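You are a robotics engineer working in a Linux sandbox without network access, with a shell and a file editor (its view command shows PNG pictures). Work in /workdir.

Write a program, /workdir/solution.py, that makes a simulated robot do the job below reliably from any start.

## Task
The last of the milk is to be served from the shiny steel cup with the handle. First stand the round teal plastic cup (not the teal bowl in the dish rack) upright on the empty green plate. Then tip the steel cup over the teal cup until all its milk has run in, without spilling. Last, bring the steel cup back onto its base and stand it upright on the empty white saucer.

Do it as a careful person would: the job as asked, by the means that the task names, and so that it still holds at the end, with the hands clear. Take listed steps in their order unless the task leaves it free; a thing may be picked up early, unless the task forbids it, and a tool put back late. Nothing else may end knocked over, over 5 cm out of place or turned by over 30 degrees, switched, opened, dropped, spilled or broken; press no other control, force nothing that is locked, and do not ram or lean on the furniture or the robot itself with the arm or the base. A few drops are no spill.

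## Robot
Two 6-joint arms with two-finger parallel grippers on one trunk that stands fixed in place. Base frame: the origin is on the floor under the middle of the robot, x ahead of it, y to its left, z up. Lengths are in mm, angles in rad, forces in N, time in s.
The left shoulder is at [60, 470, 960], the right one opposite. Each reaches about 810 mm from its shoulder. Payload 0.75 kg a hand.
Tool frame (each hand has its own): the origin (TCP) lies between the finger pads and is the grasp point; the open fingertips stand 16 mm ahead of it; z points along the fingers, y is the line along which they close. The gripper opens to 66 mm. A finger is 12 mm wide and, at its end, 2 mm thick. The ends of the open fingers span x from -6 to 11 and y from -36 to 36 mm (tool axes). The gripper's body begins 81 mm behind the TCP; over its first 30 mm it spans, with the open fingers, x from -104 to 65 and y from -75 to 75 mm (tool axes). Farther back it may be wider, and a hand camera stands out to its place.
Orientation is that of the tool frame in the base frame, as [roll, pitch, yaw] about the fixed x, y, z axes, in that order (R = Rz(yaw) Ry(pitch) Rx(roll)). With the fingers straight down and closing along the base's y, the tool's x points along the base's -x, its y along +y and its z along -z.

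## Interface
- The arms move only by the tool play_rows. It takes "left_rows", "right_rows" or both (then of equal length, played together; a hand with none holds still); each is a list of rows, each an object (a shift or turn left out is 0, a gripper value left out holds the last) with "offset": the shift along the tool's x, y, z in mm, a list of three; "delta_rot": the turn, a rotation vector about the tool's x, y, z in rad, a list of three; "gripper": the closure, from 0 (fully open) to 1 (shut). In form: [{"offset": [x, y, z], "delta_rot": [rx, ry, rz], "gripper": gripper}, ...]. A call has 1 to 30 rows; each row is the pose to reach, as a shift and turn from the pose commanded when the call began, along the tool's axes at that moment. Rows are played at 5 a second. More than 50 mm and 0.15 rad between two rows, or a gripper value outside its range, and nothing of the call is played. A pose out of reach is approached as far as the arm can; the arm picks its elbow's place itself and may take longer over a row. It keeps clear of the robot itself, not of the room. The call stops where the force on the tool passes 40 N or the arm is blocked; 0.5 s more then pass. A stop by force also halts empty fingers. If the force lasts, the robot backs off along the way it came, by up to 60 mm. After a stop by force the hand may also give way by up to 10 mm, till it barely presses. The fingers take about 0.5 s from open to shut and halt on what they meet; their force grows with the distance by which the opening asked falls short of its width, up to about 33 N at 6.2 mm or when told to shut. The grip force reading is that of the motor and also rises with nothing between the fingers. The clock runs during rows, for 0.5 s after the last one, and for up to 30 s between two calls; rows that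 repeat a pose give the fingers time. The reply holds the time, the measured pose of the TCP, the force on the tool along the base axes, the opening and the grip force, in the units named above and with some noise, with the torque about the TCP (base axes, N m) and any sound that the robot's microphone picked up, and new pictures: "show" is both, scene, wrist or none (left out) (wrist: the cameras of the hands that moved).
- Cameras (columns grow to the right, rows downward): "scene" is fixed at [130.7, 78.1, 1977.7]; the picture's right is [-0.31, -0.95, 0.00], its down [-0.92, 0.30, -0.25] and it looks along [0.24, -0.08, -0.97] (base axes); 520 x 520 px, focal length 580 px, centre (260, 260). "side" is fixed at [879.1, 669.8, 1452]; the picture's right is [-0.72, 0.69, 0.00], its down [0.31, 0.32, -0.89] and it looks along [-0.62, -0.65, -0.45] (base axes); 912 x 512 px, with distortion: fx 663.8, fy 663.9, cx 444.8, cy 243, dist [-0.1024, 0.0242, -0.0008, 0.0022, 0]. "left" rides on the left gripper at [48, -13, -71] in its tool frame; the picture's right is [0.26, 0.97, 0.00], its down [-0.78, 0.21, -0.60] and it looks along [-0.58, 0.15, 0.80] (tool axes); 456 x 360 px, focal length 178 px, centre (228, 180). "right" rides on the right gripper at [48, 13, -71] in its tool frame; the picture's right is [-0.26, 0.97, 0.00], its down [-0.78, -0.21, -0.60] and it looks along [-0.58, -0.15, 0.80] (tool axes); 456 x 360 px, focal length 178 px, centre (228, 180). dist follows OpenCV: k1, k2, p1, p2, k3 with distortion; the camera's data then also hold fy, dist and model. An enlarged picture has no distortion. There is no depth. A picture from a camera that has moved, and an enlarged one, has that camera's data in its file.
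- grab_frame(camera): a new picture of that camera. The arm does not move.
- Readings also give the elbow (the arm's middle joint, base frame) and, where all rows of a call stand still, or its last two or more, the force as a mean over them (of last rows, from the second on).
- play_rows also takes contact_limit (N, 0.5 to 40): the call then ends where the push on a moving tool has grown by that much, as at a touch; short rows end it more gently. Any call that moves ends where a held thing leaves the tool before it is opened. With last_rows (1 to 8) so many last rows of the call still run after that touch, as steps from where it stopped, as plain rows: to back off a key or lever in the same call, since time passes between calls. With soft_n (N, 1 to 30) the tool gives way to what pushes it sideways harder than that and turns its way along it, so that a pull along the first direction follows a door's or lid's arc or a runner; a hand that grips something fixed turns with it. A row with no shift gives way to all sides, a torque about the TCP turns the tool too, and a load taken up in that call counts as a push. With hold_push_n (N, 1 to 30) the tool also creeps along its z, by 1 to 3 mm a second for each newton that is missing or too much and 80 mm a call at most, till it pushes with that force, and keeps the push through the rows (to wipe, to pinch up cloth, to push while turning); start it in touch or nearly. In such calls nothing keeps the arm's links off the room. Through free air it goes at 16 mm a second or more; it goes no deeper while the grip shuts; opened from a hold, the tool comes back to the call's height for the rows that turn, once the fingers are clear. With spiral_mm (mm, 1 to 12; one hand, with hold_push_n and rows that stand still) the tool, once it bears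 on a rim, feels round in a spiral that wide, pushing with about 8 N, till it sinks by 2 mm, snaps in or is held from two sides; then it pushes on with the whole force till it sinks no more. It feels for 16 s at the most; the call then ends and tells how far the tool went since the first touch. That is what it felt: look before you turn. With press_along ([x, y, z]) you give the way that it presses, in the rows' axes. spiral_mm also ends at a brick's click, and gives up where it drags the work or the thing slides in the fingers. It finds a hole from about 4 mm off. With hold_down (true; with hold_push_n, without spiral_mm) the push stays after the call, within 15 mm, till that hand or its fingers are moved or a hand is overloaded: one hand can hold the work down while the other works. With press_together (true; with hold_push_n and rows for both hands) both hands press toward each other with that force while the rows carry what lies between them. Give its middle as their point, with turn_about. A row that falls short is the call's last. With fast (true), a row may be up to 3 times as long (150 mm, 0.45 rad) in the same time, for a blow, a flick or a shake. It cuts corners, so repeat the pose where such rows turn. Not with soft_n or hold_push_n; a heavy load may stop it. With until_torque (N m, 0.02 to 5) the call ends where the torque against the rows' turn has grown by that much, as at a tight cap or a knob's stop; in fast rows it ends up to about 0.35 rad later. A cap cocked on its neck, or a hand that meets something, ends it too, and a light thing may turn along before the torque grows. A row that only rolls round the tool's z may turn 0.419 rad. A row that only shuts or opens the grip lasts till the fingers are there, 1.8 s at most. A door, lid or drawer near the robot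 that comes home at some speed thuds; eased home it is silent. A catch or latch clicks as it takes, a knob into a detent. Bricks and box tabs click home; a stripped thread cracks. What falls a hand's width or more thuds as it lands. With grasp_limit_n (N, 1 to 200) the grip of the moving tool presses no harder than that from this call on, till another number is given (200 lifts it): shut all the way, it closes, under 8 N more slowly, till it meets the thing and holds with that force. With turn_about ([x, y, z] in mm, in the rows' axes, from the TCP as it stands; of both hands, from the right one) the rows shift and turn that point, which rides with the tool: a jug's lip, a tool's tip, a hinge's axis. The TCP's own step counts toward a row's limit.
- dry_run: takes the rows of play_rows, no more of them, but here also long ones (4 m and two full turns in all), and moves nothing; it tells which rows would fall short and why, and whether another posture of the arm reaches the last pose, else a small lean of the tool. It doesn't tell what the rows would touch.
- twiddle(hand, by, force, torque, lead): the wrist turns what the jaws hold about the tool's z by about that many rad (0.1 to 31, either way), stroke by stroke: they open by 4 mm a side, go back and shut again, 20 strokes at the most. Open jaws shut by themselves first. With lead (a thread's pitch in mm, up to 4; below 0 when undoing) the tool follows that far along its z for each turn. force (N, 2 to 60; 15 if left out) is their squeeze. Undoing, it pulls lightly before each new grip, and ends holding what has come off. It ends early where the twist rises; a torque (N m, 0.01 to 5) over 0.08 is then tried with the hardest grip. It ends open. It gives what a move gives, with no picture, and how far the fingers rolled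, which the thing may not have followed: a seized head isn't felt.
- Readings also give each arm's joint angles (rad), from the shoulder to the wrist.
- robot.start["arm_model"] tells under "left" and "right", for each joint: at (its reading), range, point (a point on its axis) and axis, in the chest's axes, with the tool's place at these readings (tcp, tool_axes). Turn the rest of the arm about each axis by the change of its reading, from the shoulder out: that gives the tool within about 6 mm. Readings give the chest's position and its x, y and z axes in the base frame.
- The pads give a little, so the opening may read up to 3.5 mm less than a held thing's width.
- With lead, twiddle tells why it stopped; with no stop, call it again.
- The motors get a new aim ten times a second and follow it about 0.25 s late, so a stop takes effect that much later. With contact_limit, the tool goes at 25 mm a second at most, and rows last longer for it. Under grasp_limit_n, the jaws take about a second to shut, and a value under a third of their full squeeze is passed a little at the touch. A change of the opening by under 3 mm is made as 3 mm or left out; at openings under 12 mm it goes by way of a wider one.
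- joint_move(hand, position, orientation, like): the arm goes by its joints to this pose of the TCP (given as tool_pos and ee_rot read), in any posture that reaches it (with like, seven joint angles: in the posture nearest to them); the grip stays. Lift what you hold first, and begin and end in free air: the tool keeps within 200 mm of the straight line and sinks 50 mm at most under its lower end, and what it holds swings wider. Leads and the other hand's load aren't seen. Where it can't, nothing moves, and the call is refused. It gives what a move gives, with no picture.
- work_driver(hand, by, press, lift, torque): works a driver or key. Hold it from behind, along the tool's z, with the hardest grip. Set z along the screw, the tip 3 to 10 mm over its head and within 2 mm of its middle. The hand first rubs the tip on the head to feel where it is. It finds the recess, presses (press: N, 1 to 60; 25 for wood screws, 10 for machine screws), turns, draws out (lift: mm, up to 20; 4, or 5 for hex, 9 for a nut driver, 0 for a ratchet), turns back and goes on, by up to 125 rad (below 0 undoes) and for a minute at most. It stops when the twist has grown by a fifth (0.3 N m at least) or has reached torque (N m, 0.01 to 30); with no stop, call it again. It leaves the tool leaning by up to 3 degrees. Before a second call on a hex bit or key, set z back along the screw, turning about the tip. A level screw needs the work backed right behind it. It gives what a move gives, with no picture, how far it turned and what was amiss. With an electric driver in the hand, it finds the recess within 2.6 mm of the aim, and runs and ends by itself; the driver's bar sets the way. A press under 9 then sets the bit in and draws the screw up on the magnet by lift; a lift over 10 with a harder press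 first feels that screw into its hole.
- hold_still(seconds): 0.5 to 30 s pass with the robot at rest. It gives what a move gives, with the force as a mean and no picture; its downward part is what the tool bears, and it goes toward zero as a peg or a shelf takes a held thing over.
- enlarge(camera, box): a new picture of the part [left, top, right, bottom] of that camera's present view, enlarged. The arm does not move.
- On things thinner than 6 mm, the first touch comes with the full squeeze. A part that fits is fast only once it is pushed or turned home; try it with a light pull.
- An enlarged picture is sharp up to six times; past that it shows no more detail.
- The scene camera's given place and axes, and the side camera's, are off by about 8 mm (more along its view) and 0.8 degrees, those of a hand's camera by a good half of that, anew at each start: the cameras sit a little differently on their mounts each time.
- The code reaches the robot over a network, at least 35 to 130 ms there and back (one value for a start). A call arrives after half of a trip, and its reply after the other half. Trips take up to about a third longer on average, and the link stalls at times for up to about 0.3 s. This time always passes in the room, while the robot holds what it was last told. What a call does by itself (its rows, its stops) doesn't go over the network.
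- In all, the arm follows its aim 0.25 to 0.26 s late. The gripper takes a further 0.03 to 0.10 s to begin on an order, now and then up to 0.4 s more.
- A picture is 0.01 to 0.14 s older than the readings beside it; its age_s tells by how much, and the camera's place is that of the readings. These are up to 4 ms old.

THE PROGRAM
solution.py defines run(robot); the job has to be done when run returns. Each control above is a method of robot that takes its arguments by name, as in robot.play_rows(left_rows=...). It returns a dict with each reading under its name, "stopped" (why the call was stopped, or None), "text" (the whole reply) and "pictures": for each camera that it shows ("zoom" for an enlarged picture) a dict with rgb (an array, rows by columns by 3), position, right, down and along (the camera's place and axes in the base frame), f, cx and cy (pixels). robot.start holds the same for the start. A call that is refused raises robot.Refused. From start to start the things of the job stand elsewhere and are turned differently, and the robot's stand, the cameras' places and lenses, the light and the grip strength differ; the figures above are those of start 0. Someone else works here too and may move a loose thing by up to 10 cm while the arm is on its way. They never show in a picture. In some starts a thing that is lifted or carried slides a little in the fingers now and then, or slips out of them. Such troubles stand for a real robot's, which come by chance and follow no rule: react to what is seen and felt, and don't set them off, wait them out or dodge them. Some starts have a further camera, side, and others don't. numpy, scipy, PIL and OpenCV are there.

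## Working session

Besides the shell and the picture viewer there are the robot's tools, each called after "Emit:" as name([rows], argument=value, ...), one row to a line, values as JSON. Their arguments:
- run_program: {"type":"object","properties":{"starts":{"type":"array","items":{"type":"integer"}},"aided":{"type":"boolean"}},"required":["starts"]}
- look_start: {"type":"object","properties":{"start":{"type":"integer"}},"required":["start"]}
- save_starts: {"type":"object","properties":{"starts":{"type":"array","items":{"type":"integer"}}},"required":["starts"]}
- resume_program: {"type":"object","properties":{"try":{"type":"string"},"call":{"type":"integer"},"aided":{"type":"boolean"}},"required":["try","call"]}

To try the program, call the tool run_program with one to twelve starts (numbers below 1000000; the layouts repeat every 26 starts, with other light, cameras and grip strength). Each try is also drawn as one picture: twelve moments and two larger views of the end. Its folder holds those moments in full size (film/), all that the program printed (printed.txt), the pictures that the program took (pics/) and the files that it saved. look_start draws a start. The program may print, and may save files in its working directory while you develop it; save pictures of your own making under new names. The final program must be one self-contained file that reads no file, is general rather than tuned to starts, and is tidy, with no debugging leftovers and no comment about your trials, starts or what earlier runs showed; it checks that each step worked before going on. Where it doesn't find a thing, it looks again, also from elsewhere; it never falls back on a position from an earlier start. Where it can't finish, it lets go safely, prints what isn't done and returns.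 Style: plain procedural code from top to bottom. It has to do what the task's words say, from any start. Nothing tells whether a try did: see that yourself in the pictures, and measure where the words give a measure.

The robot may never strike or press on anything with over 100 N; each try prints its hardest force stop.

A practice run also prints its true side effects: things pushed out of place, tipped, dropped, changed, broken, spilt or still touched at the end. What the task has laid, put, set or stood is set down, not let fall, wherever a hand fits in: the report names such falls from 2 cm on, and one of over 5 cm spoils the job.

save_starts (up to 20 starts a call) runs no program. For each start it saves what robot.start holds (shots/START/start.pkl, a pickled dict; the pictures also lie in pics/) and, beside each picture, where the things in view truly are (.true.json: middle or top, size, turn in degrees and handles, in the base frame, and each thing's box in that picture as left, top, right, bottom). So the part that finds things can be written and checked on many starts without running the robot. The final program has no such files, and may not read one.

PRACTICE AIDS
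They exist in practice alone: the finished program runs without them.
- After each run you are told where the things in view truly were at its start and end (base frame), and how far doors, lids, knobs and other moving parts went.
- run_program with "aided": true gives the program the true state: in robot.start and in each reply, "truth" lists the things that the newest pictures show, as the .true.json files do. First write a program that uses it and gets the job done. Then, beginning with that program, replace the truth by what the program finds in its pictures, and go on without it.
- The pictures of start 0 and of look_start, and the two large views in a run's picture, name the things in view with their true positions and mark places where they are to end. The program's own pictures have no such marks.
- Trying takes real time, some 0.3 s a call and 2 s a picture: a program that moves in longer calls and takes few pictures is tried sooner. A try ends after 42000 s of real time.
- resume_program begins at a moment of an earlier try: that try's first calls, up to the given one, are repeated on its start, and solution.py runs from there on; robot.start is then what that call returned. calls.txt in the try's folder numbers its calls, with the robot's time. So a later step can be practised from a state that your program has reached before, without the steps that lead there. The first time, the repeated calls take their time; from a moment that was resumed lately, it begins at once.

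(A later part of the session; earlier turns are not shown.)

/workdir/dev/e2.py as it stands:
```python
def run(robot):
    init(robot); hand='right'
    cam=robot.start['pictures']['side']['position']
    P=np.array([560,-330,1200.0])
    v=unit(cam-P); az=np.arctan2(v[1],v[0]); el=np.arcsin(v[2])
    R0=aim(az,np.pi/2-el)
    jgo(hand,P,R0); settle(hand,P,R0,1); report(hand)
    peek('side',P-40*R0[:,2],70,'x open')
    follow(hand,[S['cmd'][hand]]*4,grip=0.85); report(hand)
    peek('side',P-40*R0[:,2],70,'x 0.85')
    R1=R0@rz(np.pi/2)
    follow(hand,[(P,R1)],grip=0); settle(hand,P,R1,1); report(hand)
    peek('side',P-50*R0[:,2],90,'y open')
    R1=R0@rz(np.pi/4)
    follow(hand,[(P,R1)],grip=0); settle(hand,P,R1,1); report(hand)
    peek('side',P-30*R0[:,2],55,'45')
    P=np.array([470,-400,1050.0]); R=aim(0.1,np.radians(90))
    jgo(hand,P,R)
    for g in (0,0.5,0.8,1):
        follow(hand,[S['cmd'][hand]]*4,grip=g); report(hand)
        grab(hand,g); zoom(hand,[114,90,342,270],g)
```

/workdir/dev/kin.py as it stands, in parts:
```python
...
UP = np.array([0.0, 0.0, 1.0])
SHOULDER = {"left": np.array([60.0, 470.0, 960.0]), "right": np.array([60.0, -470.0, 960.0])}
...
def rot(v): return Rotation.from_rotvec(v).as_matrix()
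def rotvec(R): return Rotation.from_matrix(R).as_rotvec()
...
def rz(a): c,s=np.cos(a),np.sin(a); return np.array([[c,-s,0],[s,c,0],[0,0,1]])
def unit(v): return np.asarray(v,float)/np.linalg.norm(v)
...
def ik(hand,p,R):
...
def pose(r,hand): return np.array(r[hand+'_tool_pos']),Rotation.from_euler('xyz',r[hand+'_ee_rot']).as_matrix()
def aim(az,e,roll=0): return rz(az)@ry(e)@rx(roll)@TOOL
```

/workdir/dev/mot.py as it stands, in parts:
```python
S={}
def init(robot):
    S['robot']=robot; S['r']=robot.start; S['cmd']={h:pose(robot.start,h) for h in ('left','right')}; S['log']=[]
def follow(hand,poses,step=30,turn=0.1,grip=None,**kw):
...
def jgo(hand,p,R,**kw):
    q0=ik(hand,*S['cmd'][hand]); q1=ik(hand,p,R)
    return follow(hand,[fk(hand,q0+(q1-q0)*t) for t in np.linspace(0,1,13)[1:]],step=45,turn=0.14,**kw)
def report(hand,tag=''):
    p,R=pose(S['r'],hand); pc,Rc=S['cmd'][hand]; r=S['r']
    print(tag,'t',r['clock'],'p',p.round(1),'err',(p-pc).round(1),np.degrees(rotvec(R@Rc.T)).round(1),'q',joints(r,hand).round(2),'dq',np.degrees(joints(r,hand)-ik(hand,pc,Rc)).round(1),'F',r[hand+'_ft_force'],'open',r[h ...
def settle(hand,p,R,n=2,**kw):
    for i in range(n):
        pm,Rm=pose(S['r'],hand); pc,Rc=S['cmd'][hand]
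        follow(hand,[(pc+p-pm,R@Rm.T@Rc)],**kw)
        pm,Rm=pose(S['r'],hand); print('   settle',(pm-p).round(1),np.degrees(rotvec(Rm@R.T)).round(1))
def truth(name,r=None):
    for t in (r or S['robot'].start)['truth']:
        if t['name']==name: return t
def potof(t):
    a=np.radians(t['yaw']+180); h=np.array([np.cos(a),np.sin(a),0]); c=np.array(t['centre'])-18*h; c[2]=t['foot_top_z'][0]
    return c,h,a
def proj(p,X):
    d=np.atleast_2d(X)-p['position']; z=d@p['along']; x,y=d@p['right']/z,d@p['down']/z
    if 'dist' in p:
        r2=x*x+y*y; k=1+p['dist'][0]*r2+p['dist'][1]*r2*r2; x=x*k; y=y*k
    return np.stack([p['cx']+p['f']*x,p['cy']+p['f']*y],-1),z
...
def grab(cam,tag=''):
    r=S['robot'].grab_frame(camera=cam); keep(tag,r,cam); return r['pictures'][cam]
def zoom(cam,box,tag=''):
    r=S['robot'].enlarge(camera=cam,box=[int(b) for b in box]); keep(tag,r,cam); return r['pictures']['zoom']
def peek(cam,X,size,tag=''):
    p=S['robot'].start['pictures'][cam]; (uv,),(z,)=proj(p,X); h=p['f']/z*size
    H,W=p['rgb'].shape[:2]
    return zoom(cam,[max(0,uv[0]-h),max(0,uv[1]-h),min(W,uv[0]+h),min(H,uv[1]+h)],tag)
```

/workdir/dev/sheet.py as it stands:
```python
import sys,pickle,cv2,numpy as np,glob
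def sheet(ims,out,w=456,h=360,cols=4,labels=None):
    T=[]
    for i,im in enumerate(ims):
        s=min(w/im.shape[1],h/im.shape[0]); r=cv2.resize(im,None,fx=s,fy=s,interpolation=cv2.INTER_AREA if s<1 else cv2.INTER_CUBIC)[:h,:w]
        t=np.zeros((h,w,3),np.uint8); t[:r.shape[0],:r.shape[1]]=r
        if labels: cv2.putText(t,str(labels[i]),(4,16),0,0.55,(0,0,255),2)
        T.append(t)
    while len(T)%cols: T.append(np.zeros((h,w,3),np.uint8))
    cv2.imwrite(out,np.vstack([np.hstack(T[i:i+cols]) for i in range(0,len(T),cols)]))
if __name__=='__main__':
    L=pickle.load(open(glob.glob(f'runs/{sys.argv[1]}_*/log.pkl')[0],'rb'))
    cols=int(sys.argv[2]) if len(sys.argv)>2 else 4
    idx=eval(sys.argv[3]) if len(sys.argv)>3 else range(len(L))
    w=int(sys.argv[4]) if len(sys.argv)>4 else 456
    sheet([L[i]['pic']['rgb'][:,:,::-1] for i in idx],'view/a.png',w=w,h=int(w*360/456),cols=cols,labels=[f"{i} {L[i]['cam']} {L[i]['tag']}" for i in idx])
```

View /workdir/view/b.png

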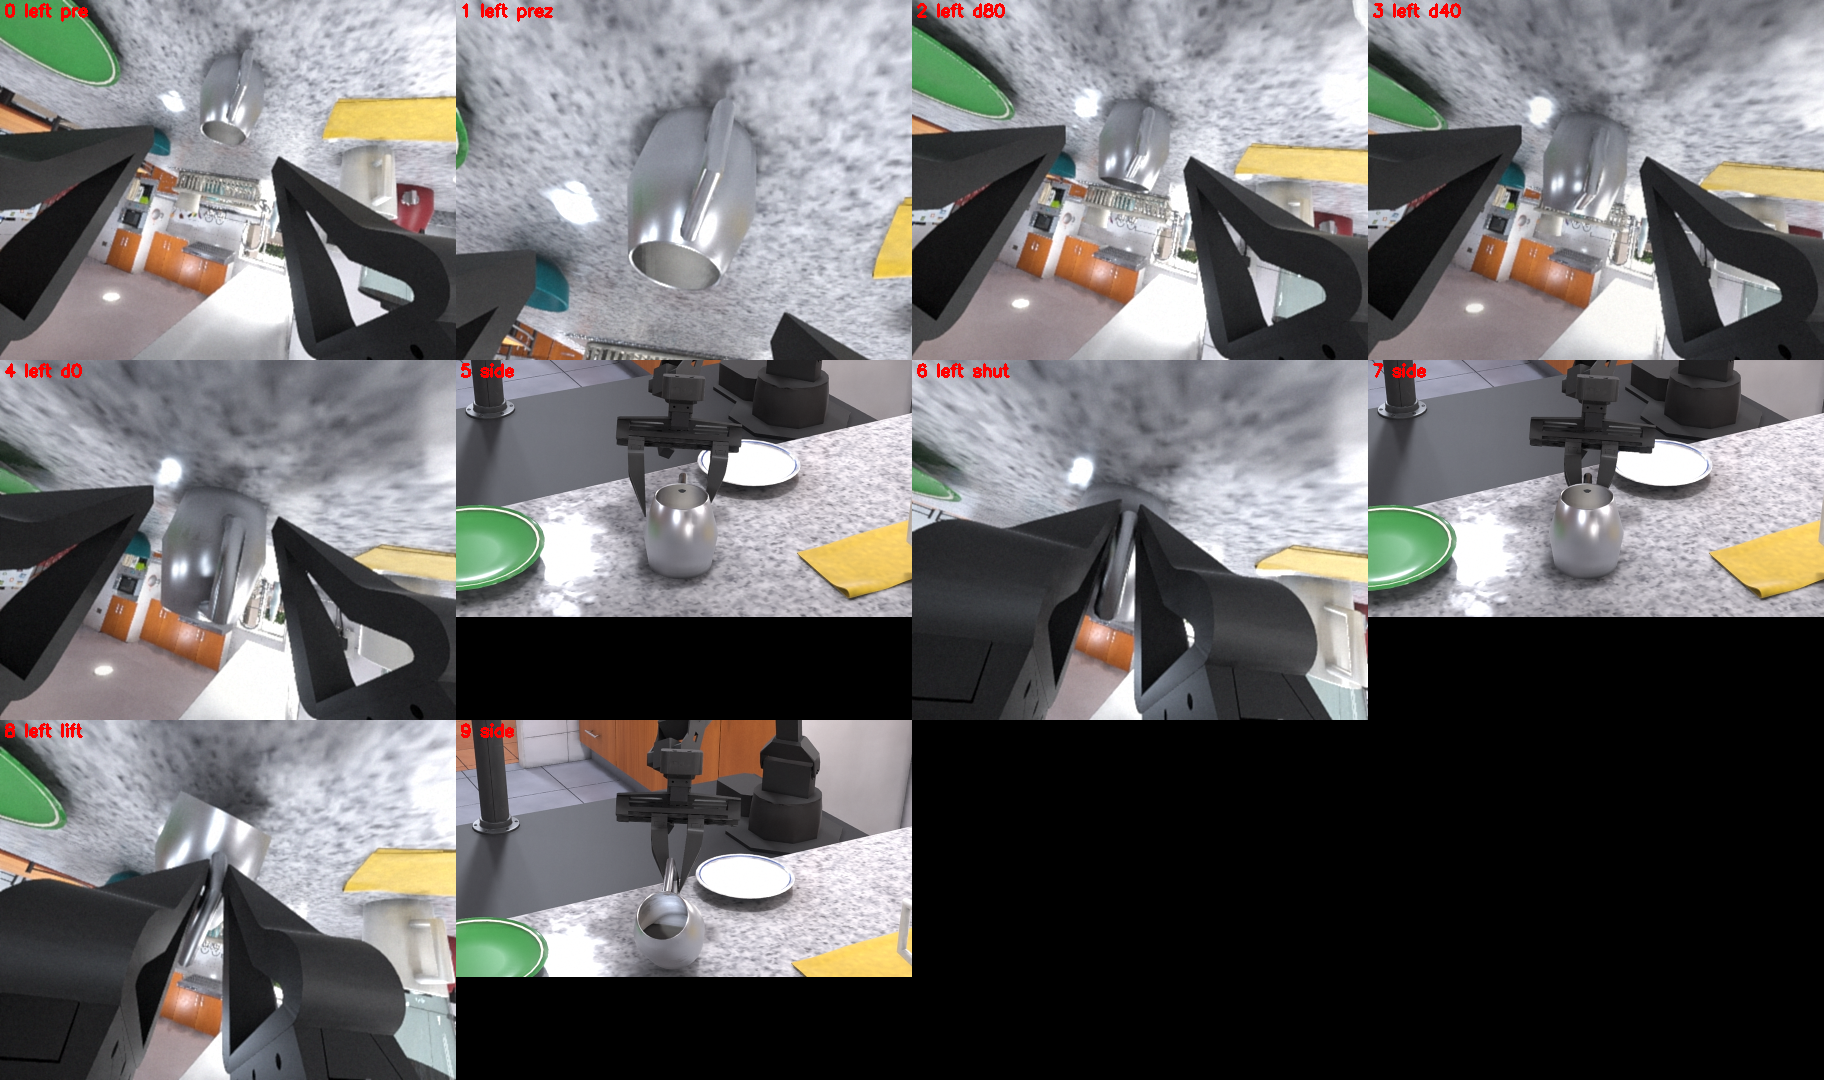

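View /workdir/view/a.png

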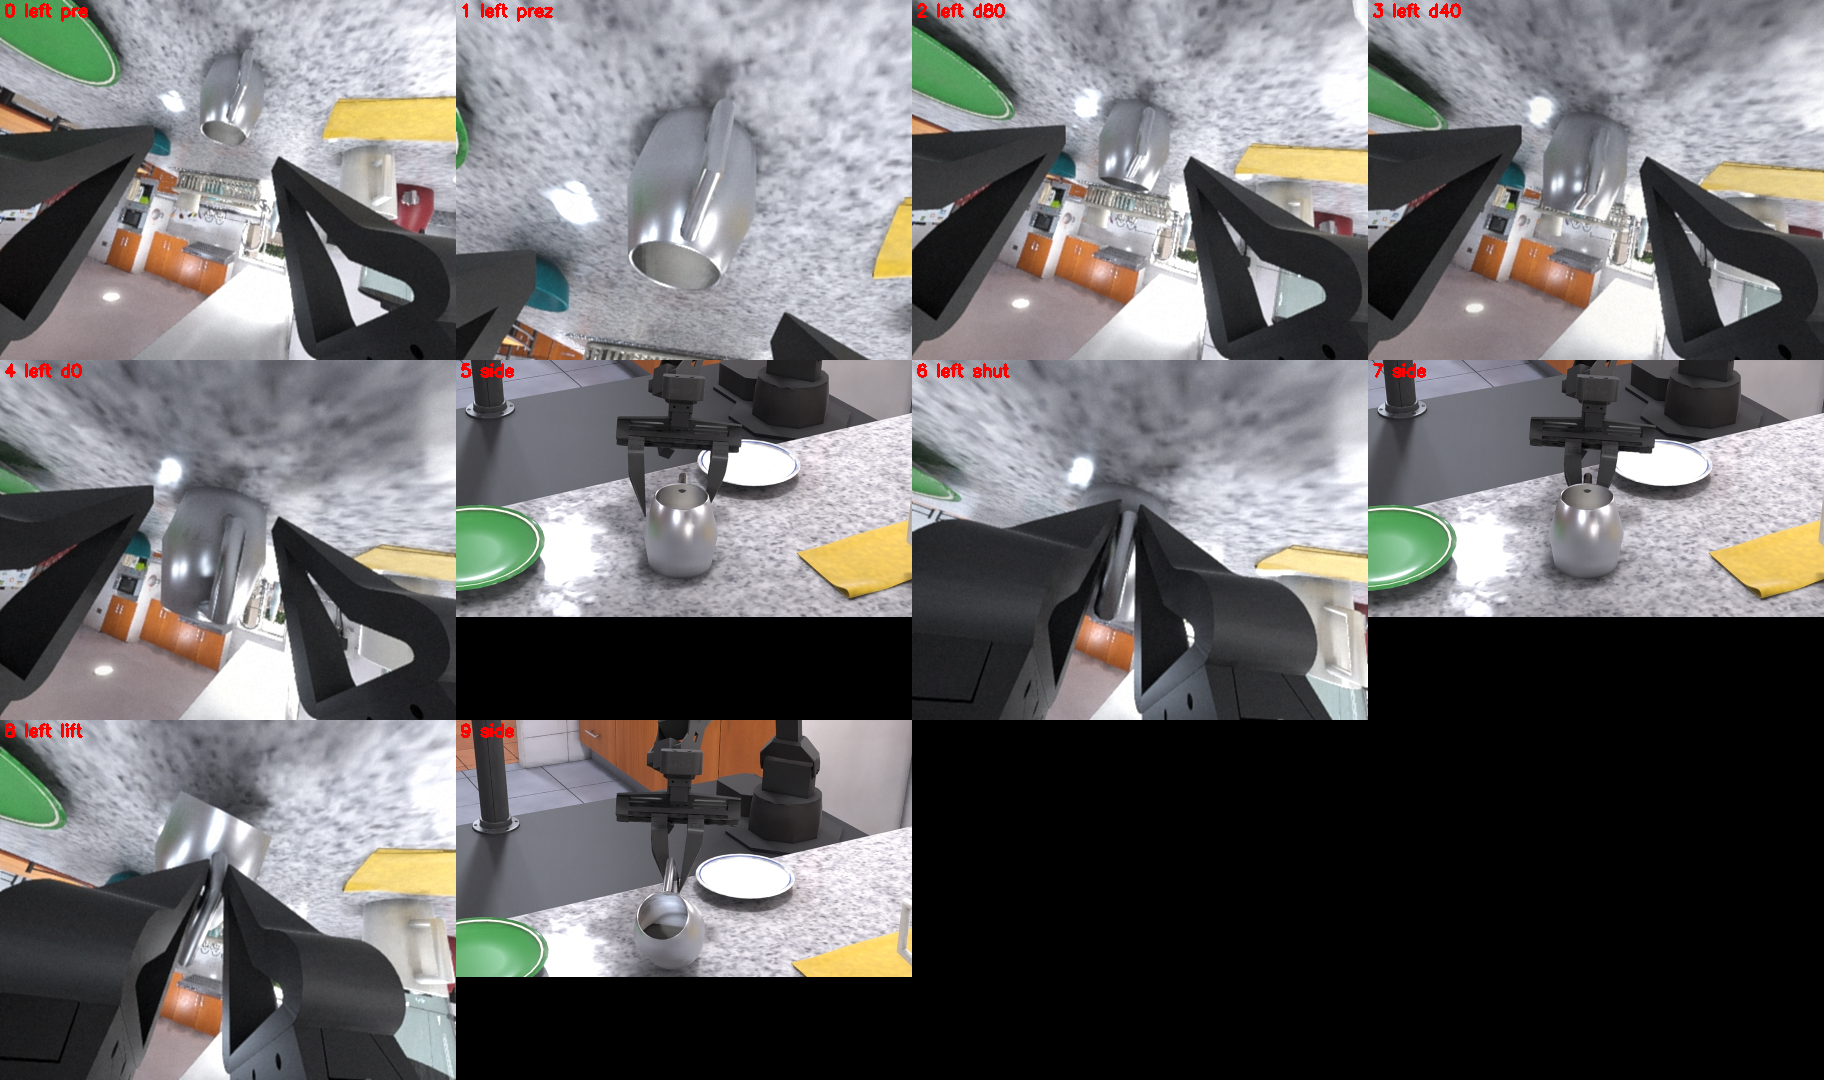

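Emit:
run_program(starts=[10], aided=true)

```text
start 10: the program ran to its end; ended at 23 s after 24 calls; force stops 0; side effects: none; picture: runs/006_start10/film.png
truly, at the start (base frame, mm): plastic cup middle [618.0, -243.0, 925.0], turned -159.0 degrees; bread plate middle [356.0, -194.0, 911.0], turned -153.0 degrees; milk pot middle [453.0, 32.0, 942.0], turned -30.0 degrees; saucer middle [320.0, 210.0, 911.0], turned 97.0 degrees; pestle middle [620.0, 580.0, 970.0], turned -90.0 degrees; strawberry middle [625.0, 413.0, 917.0], turned -91.0 degrees; fruit dish middle [640.0, 410.0, 921.0], turned -90.0 degrees
truly, at the end (base frame, mm): plastic cup middle [618.0, -243.0, 925.0], turned -159.0 degrees; bread plate middle [356.0, -194.0, 911.0], turned -153.0 degrees; milk pot middle [453.0, 32.0, 942.0], turned -30.0 degrees; saucer middle [320.0, 210.0, 911.0], turned 97.0 degrees; pestle middle [620.0, 580.0, 970.0], turned -90.0 degrees; strawberry middle [625.0, 413.0, 917.0], turned -91.0 degrees; fruit dish middle [640.0, 410.0, 921.0], turned -90.0 degrees
   settle [ 1.6 -2.7  0.4] [ 0.1 -0.4  0.2]
 t 3.7 p [ 561.6 -332.7 1100.4] err [  3.9  -1.6 -14.5] [ 0.5  1.8 -0.1] q [ 0.34  0.26  1.18 -0.19  1.25  0.41] dq [-0.8  1.5  0.   1.4  0.  -0.7] F [19.4, 6.1, 8.4] open 66.0 0.0
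 t 5.5 p [ 561.4 -332.7 1101.3] err [  3.7  -1.6 -13.6] [ 0.2  1.8 -0. ] q [ 0.34  0.26  1.18 -0.2   1.25  0.41] dq [-0.7  1.5  0.1  1.   0.  -0.7] F [9.9, 2.5, 0.6] open 9.9 0.2
   settle [-0.7 -2.1 -0.7] [ 0.3  0.3 -0.3]
 t 10.2 p [ 559.3 -332.1 1099.3] err [-1.2 -2.8 -0.4] [ 1.1  0.5 -0. ] q [ 0.34  0.26  1.18 -0.19  1.26  1.99] dq [-0.7 -0.2  0.3  1.5 -0.  -0.6] F [-11.9, -4.8, -6.6] open 65.7 0.0
   settle [ 0.1 -0.9 -0.6] [ 0.2  0.1 -0.1]
 t 13.2 p [ 560.1 -330.9 1099.4] err [-0.2 -1.3 -1.5] [ 1.   0.4 -0.5] q [ 0.34  0.26  1.18 -0.19  1.26  1.2 ] dq [-0.6 -0.   0.2  1.1 -0.2  0. ] F [2.0, 0.2, 5.3] open 65.7 0.0
 t 17.6 p [ 473.  -399.7 1039.6] err [  3.    0.3 -10.4] [ 0.5  1.4 -0.1] q [0.16 0.22 1.35 0.01 1.59 0.06] dq [-0.4  1.6 -0.2  0.8 -0.1 -0.3] F [17.1, 2.5, 2.8] open 65.7 0.1
 t 19.2 p [ 472.4 -399.7 1039.2] err [  2.4   0.3 -10.8] [ 0.5  1.4 -0.1] q [0.16 0.22 1.36 0.01 1.59 0.06] dq [-0.4  1.5 -0.   0.8 -0.1 -0.3] F [17.8, 3.0, 4.4] open 32.6 0.2
 t 20.8 p [ 472.2 -399.8 1039.3] err [  2.2   0.2 -10.7] [ 0.5  1.4 -0.1] q [0.16 0.22 1.36 0.01 1.59 0.06] dq [-0.4  1.5 -0.   0.8 -0.1 -0.3] F [11.7, 2.3, 0.6] open 13.7 0.0
 t 22.5 p [ 472.1 -399.9 1039.4] err [  2.1   0.1 -10.6] [ 0.5  1.4 -0.1] q [0.16 0.22 1.36 0.01 1.59 0.06] dq [-0.4  1.4 -0.   0.8 -0.1 -0.3] F [10.9, 2.1, 0.9] open 0.0 25.1
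```

```bash
cd /workdir; python3 -c "
import pickle,cv2,numpy as np,sys
sys.path.insert(0,'dev'); from sheet import sheet
L=pickle.load(open('runs/006_start10/log.pkl','rb'))
g=lambda im:(255*(im/255.)**0.55).astype(np.uint8)[:,:,::-1]
A=[g(L[i]['pic']['rgb'][:,200:712]) for i in range(4)]+[g(L[i]['pic']['rgb']) for i in (4,5,7,11)]
sheet(A,'view/a.png',w=500,h=500,cols=4)
for i in range(4): print(L[i]['pic']['f'])
"
```

```text
2242.5
2242.5
1739.3
2871.2
```

View /workdir/view/a.png

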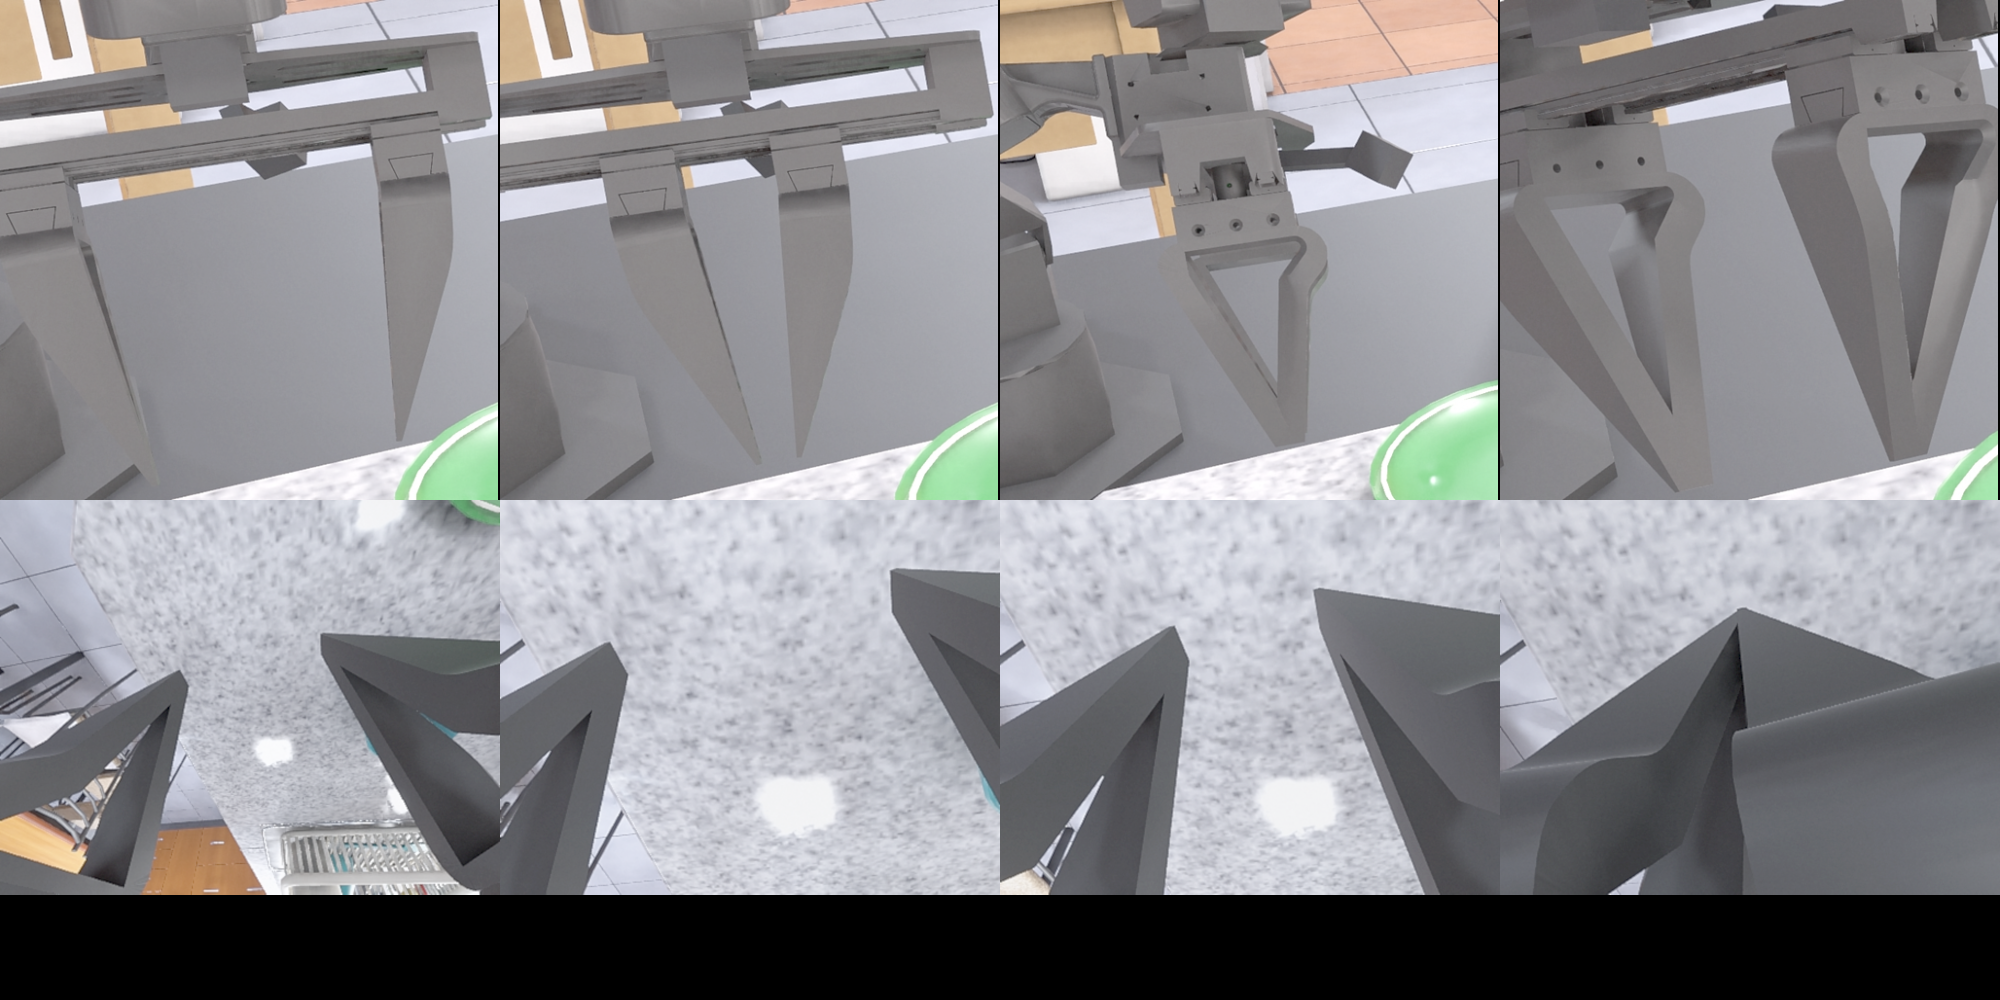

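```bash
cd /workdir; cat > dev/vis.py <<'E'
COUNTER = 900.0
# outline: (radius, height) of the outer wall; rings: (radius, height, +1 if the paint is stronger inside)
SHAPES = {
    "cup": {"outline": [(23.5, 0), (43.5, 24), (48.8, 51)], "rings": [(48.8, 51, 0), (46.0, 51, 0)], "oval": 1.026, "paint": (-1, 0.5, 0.5), "sign": 1},
    "plate": {"outline": [(50, 0), (90, 21), (89.5, 23)], "rings": [], "oval": 1.0, "paint": (-0.5, 1, -0.5), "sign": 1},
    "saucer": {"outline": [(40, 0), (70, 21), (69.5, 23)], "rings": [(66.2, 22.5, -1), (63.5, 21.5, 1)], "oval": 1.0, "paint": (0.5, 0.5, 0), "sign": 1},
    "pot": {"outline": [(36.7, 0), (42, 39), (30, 85)], "rings": [(30, 85, 0), (28, 85, -1)], "oval": 1.0, "paint": (0.33, 0.34, 0.33), "sign": 0},
}
HANDLE = np.array([[31, 0, 79], [74, 0, 72], [70, 0, 32], [39, 0, 22]], float)
BAR = 4.0

def project(pic, X):
    d = X - pic["position"]
    z = np.maximum(d @ pic["along"], 1.0)
    x, y = d @ pic["right"] / z, d @ pic["down"] / z
    if "dist" in pic:
        r2 = np.minimum(x * x + y * y, 1.5)
        k = 1 + pic["dist"][0] * r2 + pic["dist"][1] * r2 * r2
        x, y = x * k, y * k
    return np.stack([pic["cx"] + pic["f"] * x, pic["cy"] + pic["f"] * y], -1)

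def circle(r, z, oval=1.0, n=72):
    a = np.arange(n) * 2 * np.pi / n
    return np.stack([r * oval * np.cos(a), r / oval * np.sin(a), np.full(n, float(z))], 1)

def spaced(line, flat, n):
    s = np.r_[0, np.cumsum(np.linalg.norm(np.diff(flat, axis=0), axis=1))]
    t = np.linspace(0, s[-1], n + 1)
    P = np.stack([np.interp(t, s, line[:, i]) for i in range(3)], 1)
    return P[:-1], P[1:]

def contours(kind, place, pic, handle=True):
    """Edges of a thing as the camera sees it, in the thing's own axes: (starts, ends, sign, name)."""
    shape, (c, R) = SHAPES[kind], place
    eye = R.T @ (pic["position"] - c)
    flat = lambda X: project(pic, c + X @ R.T)
    body = np.vstack([circle(r, z, shape["oval"]) for r, z in shape["outline"]])
    uv = flat(body)
    order = cv2.convexHull(uv.astype(np.float32), returnPoints=False).ravel()
    order = np.r_[order, order[0]]
    gap = np.linalg.norm(np.diff(uv[order], axis=0), axis=1).sum() / 120
    out = [(*spaced(body[order], uv[order], 120), shape["sign"], "outline")]
    for r, z, sign in shape["rings"]:
        if eye[2] > z + 8:
            ring = circle(r, z, shape["oval"])[::-1]
            ring = np.vstack([ring, ring[:1]])
            out.append((*spaced(ring, flat(ring), 72), sign, "ring"))
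    if kind == "pot" and handle:
        hull = uv[order].astype(np.float32)
        for a, b in zip(HANDLE[:-1], HANDLE[1:]):
            side = BAR * unit(np.cross(b - a, a - eye))
            n = int(np.linalg.norm(flat(a) - flat(b)) / gap)
            for s in (side, -side):
                P = a + s + np.linspace(0.1, 0.9, n + 2)[:, None] * (b - a)
                behind = np.array([hidden(x, eye) for x in P[:-1]])
                if (~behind).sum() > 2:
                    out.append((P[:-1][~behind], P[1:][~behind], 0, "handle"))
    return out

def hidden(x, eye):
    X = x + np.arange(3, 140, 4)[:, None] * unit(eye - x)
    r, z = np.array(SHAPES["pot"]["outline"]).T
    return np.any(np.hypot(X[:, 0], X[:, 1]) < np.interp(X[:, 2], z, r, left=0, right=0))

def channel(kind, pic):
    rgb = np.log(pic["rgb"].astype(np.float32) + 20)
    return rgb @ np.float32(SHAPES[kind]["paint"])

def sample(img, uv):
    m = uv.reshape(-1, uv.shape[-2], 2).astype(np.float32)
    out = cv2.remap(img, m[..., 0], m[..., 1], cv2.INTER_LINEAR, borderMode=cv2.BORDER_REPLICATE)
    return out.reshape(uv.shape[:-1] + img.shape[2:])

def edge_offsets(img, a, b, sign, reach, usable):
    """For each piece a-b of a line: its normal, how far along it the picture's edge lies, and how strong that is."""
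    t = b - a
    n = np.stack([t[:, 1], -t[:, 0]], 1) / np.maximum(np.linalg.norm(t, axis=1), 1e-6)[:, None]
    s = np.arange(-np.ceil(reach) - 1, np.ceil(reach) + 1.1, 0.5)
    prof = sum(sample(img, (a + k * t)[:, None] + s[:, None] * n[:, None]) for k in (0.17, 0.5, 0.83)) / 3
    ok = usable((a + b) / 2)
    grad = (prof[:, :-2] - prof[:, 2:]) * ok[:, None]
    grad = cv2.blur(grad.astype(np.float32), (1, 5))
    s = s[1:-1]
    g = np.maximum(grad * sign, 0) if sign else np.abs(grad)
    peak = np.zeros_like(g)
    peak[:, 1:-1] = g[:, 1:-1] * ((g[:, 1:-1] >= g[:, :-2]) & (g[:, 1:-1] > g[:, 2:]))
    k = np.clip(np.argmax(peak * np.exp(-(s / reach) ** 2), 1), 1, len(s) - 2)
    i = np.arange(len(a))
    l, m, r = g[i, k - 1], g[i, k], g[i, k + 1]
    off = s[k] + 0.25 * np.clip((r - l) / np.maximum(2 * m - l - r, 1e-6), -1, 1)
    return n, off, peak[i, k] * ok

def refine(kind, place, pic, spread, reaches=(4, 3, 2, 1.5, 1.2, 1.2), handle=True, dbg=None):
    """Fits the thing's edges to the picture; spread is the trust in x, y, z (mm) and its three turns (rad)."""
    img = cv2.GaussianBlur(channel(kind, pic), (0, 0), 0.7)
    H, W = img.shape
    mask = pic.get("mask", np.ones((H, W), np.float32))
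    usable = lambda uv: (uv.min(1) > 3) & (uv[:, 0] < W - 4) & (uv[:, 1] < H - 4) & (sample(mask, uv[None])[0] > 0.5)
    pivot = np.array([0, 0, SHAPES[kind]["outline"][-1][1]], float)
    top, R = place[0] + place[1] @ pivot, place[1]
    scale = pic["f"] / np.dot(top - pic["position"], pic["along"])
    x = np.zeros(6)
    def placed(x):
        Rx = rot(x[3:]) @ R
        return top + x[:3] - Rx @ pivot, Rx
    for reach in reaches:
        px = max(reach * scale, 1.5)
        c, Rx = placed(x)
        P, N, D, G, K = [], [], [], [], []
        for a, b, sign, name in contours(kind, (c, Rx), pic, handle):
            n, off, g = edge_offsets(img, project(pic, c + a @ Rx.T), project(pic, c + b @ Rx.T), sign, px, usable)
            P.append((a + b) / 2), N.append(n), D.append(off), G.append(g), K.extend([name] * len(g))
        P, N, D, G = map(np.concatenate, (P, N, D, G))
        uv = project(pic, c + P @ Rx.T)
        J = np.empty((len(P), 6))
        for i, h in enumerate((0.1, 0.1, 0.1, 0.002, 0.002, 0.002)):
            ci, Ri = placed(x + h * np.eye(6)[i])
            J[:, i] = ((project(pic, ci + P @ Ri.T) - uv) * N).sum(1) / h
        dx = np.zeros(6)
        for _ in range(4):
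            w = G / (G + 0.04) / (1 + ((D - J @ dx) / (0.35 * px)) ** 2) ** 2 / (0.9 * max(scale, 1)) ** 2
            prior = 1 / np.square(spread)
            dx = np.linalg.solve(J.T @ (w[:, None] * J) + np.diag(prior), J.T @ (w * D) - prior * x)
        x += dx
    res = D - J @ dx
    good = (np.abs(res) < max(0.5 * scale, 0.6)) & (G > 0.02)
    if dbg is not None: dbg.update(uv=uv, N=N, res=res / scale, good=good, K=np.array(K), P=P, G=G, seen=usable(uv), scale=scale)
    return placed(x), good.sum() / max(usable(uv).sum(), 0.5 * len(uv))
E
cat > dev/dbg.py <<'E'
import sys,glob,json
sys.path.insert(0,'dev')
from sheet import sheet
NAMES={'cup':'plastic cup','plate':'bread plate','saucer':'saucer','pot':'milk pot'}
def true_place(kind,things):
    t=[t for t in things if t['name']==NAMES[kind]][0]
    if kind=='pot':
        a=np.radians(t['yaw']+180); c=np.array(t['centre'])-18*np.array([np.cos(a),np.sin(a),0])
    else: a=np.radians(t['yaw']); c=np.array(t['centre'],float)
    c[2]=t['foot_top_z'][0]
    return c,rz(a)
def overlay(pic,kind,place,k=2,d=None,crop=True,handle=True):
    im=cv2.resize(pic['rgb'][:,:,::-1],None,fx=k,fy=k,interpolation=cv2.INTER_CUBIC); U=[]
    for a,b,s,n in contours(kind,place,pic,handle):
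        uv=project(pic,place[0]+(a+b)/2@place[1].T); U.append(uv)
    U=np.vstack(U)
    for i,u in enumerate((U+0.5)*k-0.5):
        col=(0,0,255) if d is None or len(d['good'])!=len(U) or not d['good'][i] else (0,255,0)
        cv2.circle(im,(int(u[0]*16),int(u[1]*16)),16,col,-1,cv2.LINE_AA,4)
    if crop:
        lo=np.maximum((U.min(0)-12)*k,0).astype(int); hi=np.maximum(((U.max(0)+12)*k).astype(int),lo+10); cr=im[lo[1]:hi[1],lo[0]:hi[0]]
        if cr.size: im=cr
    return im
def loadpic(path):
    p={k:(np.array(v) if isinstance(v,list) else v) for k,v in json.load(open(path+'.json')).items()}; p['rgb']=cv2.imread(path+'.png')[:,:,::-1].copy(); return p
def things_of(i): return json.load(open(f'shots/{i%26}/pics/000_scene.true.json'))['things']
E
cat > dev/t1.py <<'E'
for f in ('kin','vis','dbg'): exec(open(f'dev/{f}.py').read())
ims=[]
for i,kind in enumerate(['cup','plate','pot','saucer']*2):
    pic=loadpic(f'runs/003_start7/pics/00{i+1}_zoom'); pl=true_place(kind,things_of(7)); d={}
    best=None
    for dx in range(-20,21,8):
        for dy in range(-20,21,8):
            q,s=refine(kind,(pl[0]+dx*pic['right']+dy*pic['down'],pl[1]),pic,[20,20,20,.01,.01,.1],reaches=(6,4,3,2,1.2))
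            if best is None or s>best[1]: best=q,s
    q,s=refine(kind,best[0],pic,[20,20,20,.01,.01,.1],dbg=d)
    e=q[0]-pl[0]
    print(kind,round(s,2),e.round(1),'along',round(e@pic['along'],1),np.degrees(rotvec(q[1]@pl[1].T)).round(1))
    ims.append(overlay(pic,kind,q,2,d))
sheet([ims[i] for i in (0,2,3,4,6,7)],'view/a.png',w=640,h=540,cols=3)
E
python3 dev/t1.py
```

```text
cup 0.61 [-15.5   2.1  -5.9] along 16.4 [-0.   0.8 -1.9]
plate 0.68 [-7.9 -1.2 -3.6] along 8.0 [-0.1 -0.6  0.2]
pot 0.68 [-5.4  1.2 -1.2] along 5.6 [ 0.3 -0.3 -5. ]
saucer 0.58 [ 0.6 -1.3 -3.3] along -0.2 [ 0.3  0.6 -0.1]
cup 0.62 [ -6.2  18.8 -11.9] along 15.8 [-0.3 -0.2  0.9]
plate 1.0 [-11.6  19.2  -4.5] along 8.2 [0.3 0.  0. ]
pot 0.61 [ -0.8  29.  -40.8] along 46.9 [0.3 0.7 1.2]
saucer 0.73 [-12.2  19.6   0.5] along 3.5 [ 0.   0.2 -0.2]
```

View /workdir/view/a.png

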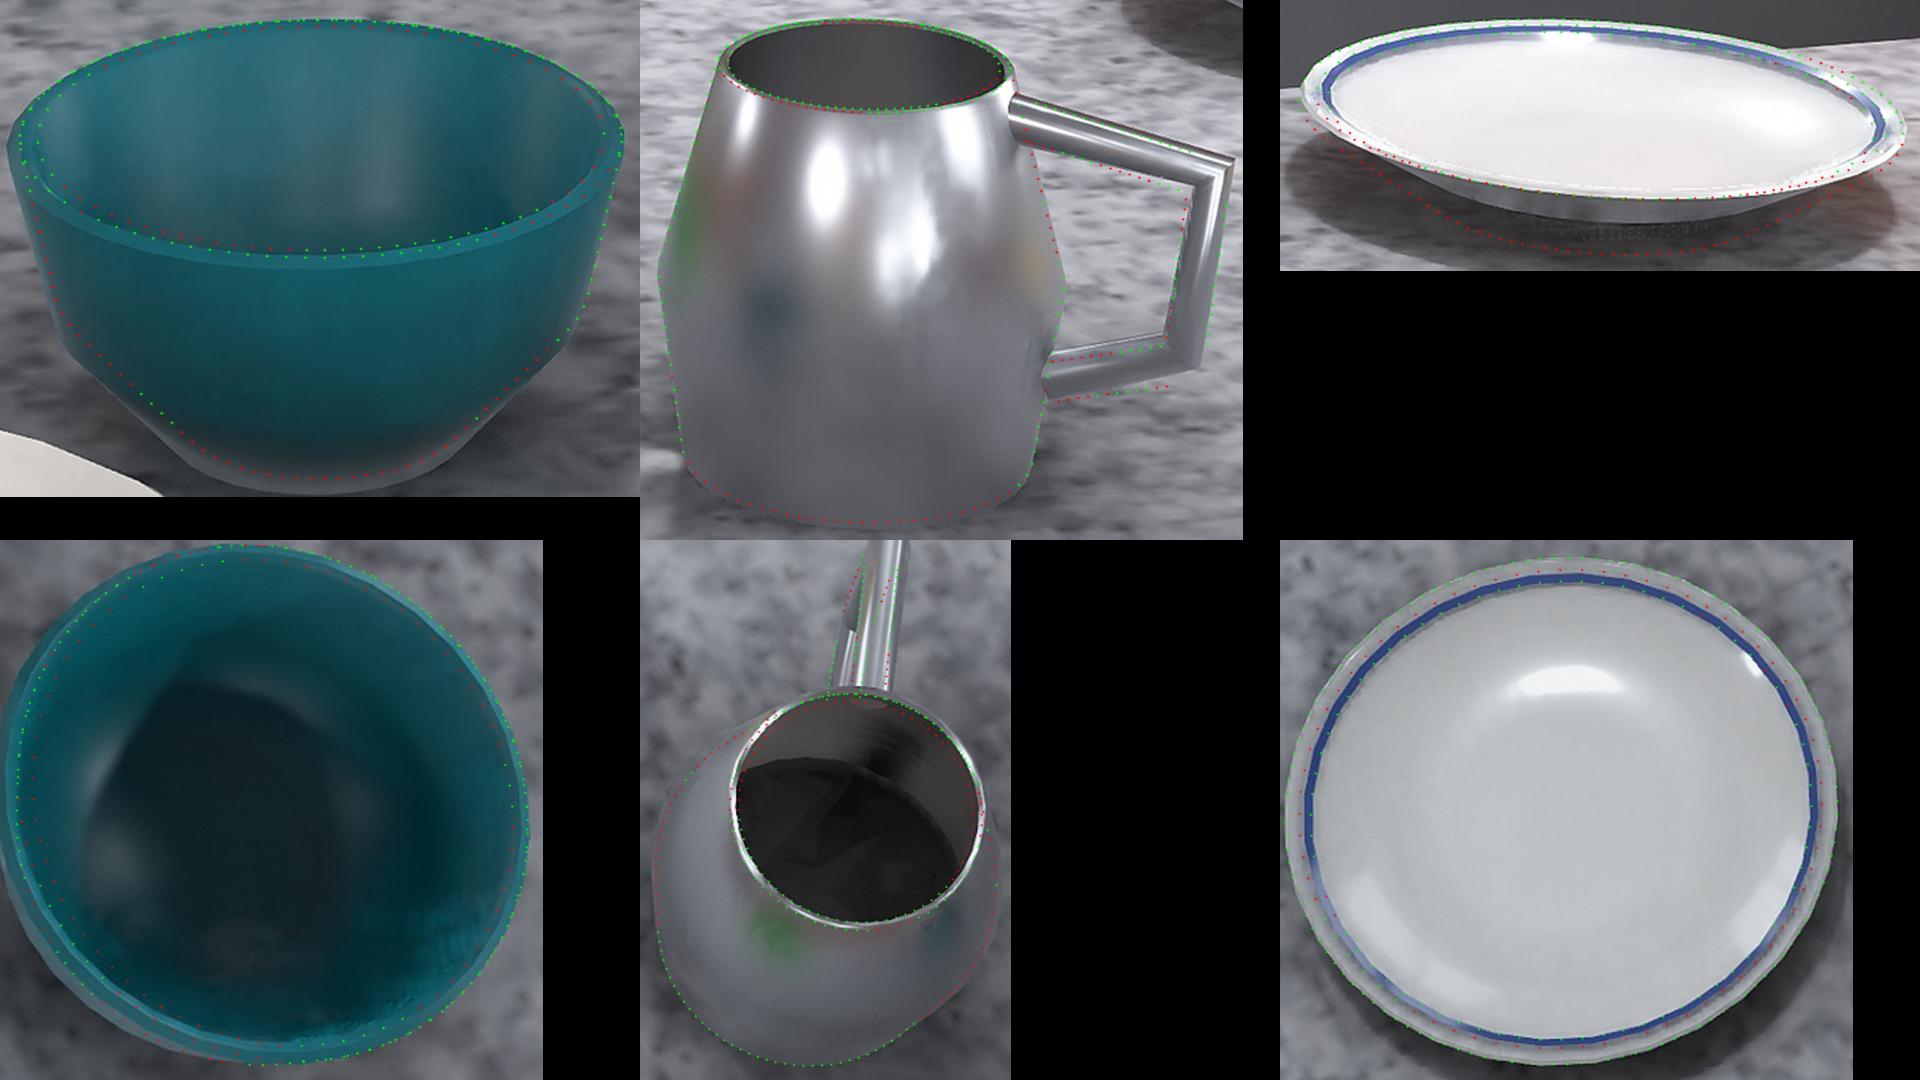

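```bash
cd /workdir; cat >> dev/mot.py <<'E'
def wristcam(hand):
    p0,R0=pose(S['robot'].start,hand); pic=S['robot'].start['pictures'][hand]; p,R=pose(S['r'],hand); M=R@R0.T
    return dict(pic,position=p+M@(pic['position']-p0),right=M@pic['right'],down=M@pic['down'],along=M@pic['along'])
def wpeek(hand,X,size,tag=''):
    p=wristcam(hand); (uv,),(z,)=proj(p,X); h=p['f']/z*size
    return zoom(hand,[max(0,uv[0]-h),max(0,uv[1]-h),min(456,uv[0]+h),min(360,uv[1]+h)],tag)
def goto(hand,p,R,n=1,**kw):
    pm,Rm=pose(S['r'],hand); pc,Rc=S['cmd'][hand]
    follow(hand,[(pc+p-pm,R@Rm.T@Rc)],**kw); settle(hand,p,R,n)
E
cat > dev/e3.py <<'E'
def run(robot):
    init(robot)
    things=robot.start['truth']
    c,h,a=potof(truth('milk pot')); cup=np.array(truth('plastic cup')['centre'])
    for cam in ('side','scene'):
        peek(cam,c+42*UP,100,'pot'); peek(cam,cup,80,'cup')
    for hand in ('left','right'):
        sg=1 if hand=='left' else -1
        jgo(hand,np.array([420,sg*330,1070.0]),aim(-sg*0.4,np.radians(85)))
        for g in (0.6,0):
            follow(hand,[S['cmd'][hand]]*4,grip=g); zoom(hand,[114,90,342,270],'fing')
        grab(hand,'wide')
        jobs=[]
        if np.linalg.norm((c-SHOULDER[hand])[:2])<725: jobs.append(('pot',c+85*UP))
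        if hand=='right': jobs.append(('cup',cup+26*UP))
        for kind,top in jobs:
            v=top-SHOULDER[hand]; az=np.arctan2(v[1],v[0])
            for e,da,d,up in ((55,0,110,70),(45,0,90,50),(45,0,55,20),(45,0.6,80,40),(45,-0.6,80,40)):
                R=aim(az+da,np.radians(e)); p=top-d*R[:,2]+up*UP
                if ik(hand,p,R) is None: continue
                jgo(hand,p,R); report(hand)
                wpeek(hand,top-30*UP,100,kind)
                if da==0 and d>60: grab(hand,'wide')
        jgo(hand,np.array([300,sg*470,1160.0]),aim(0,np.radians(90)))
E
cat dev/kin.py dev/mot.py dev/e3.py > solution.py
```

```text
(no output)
```

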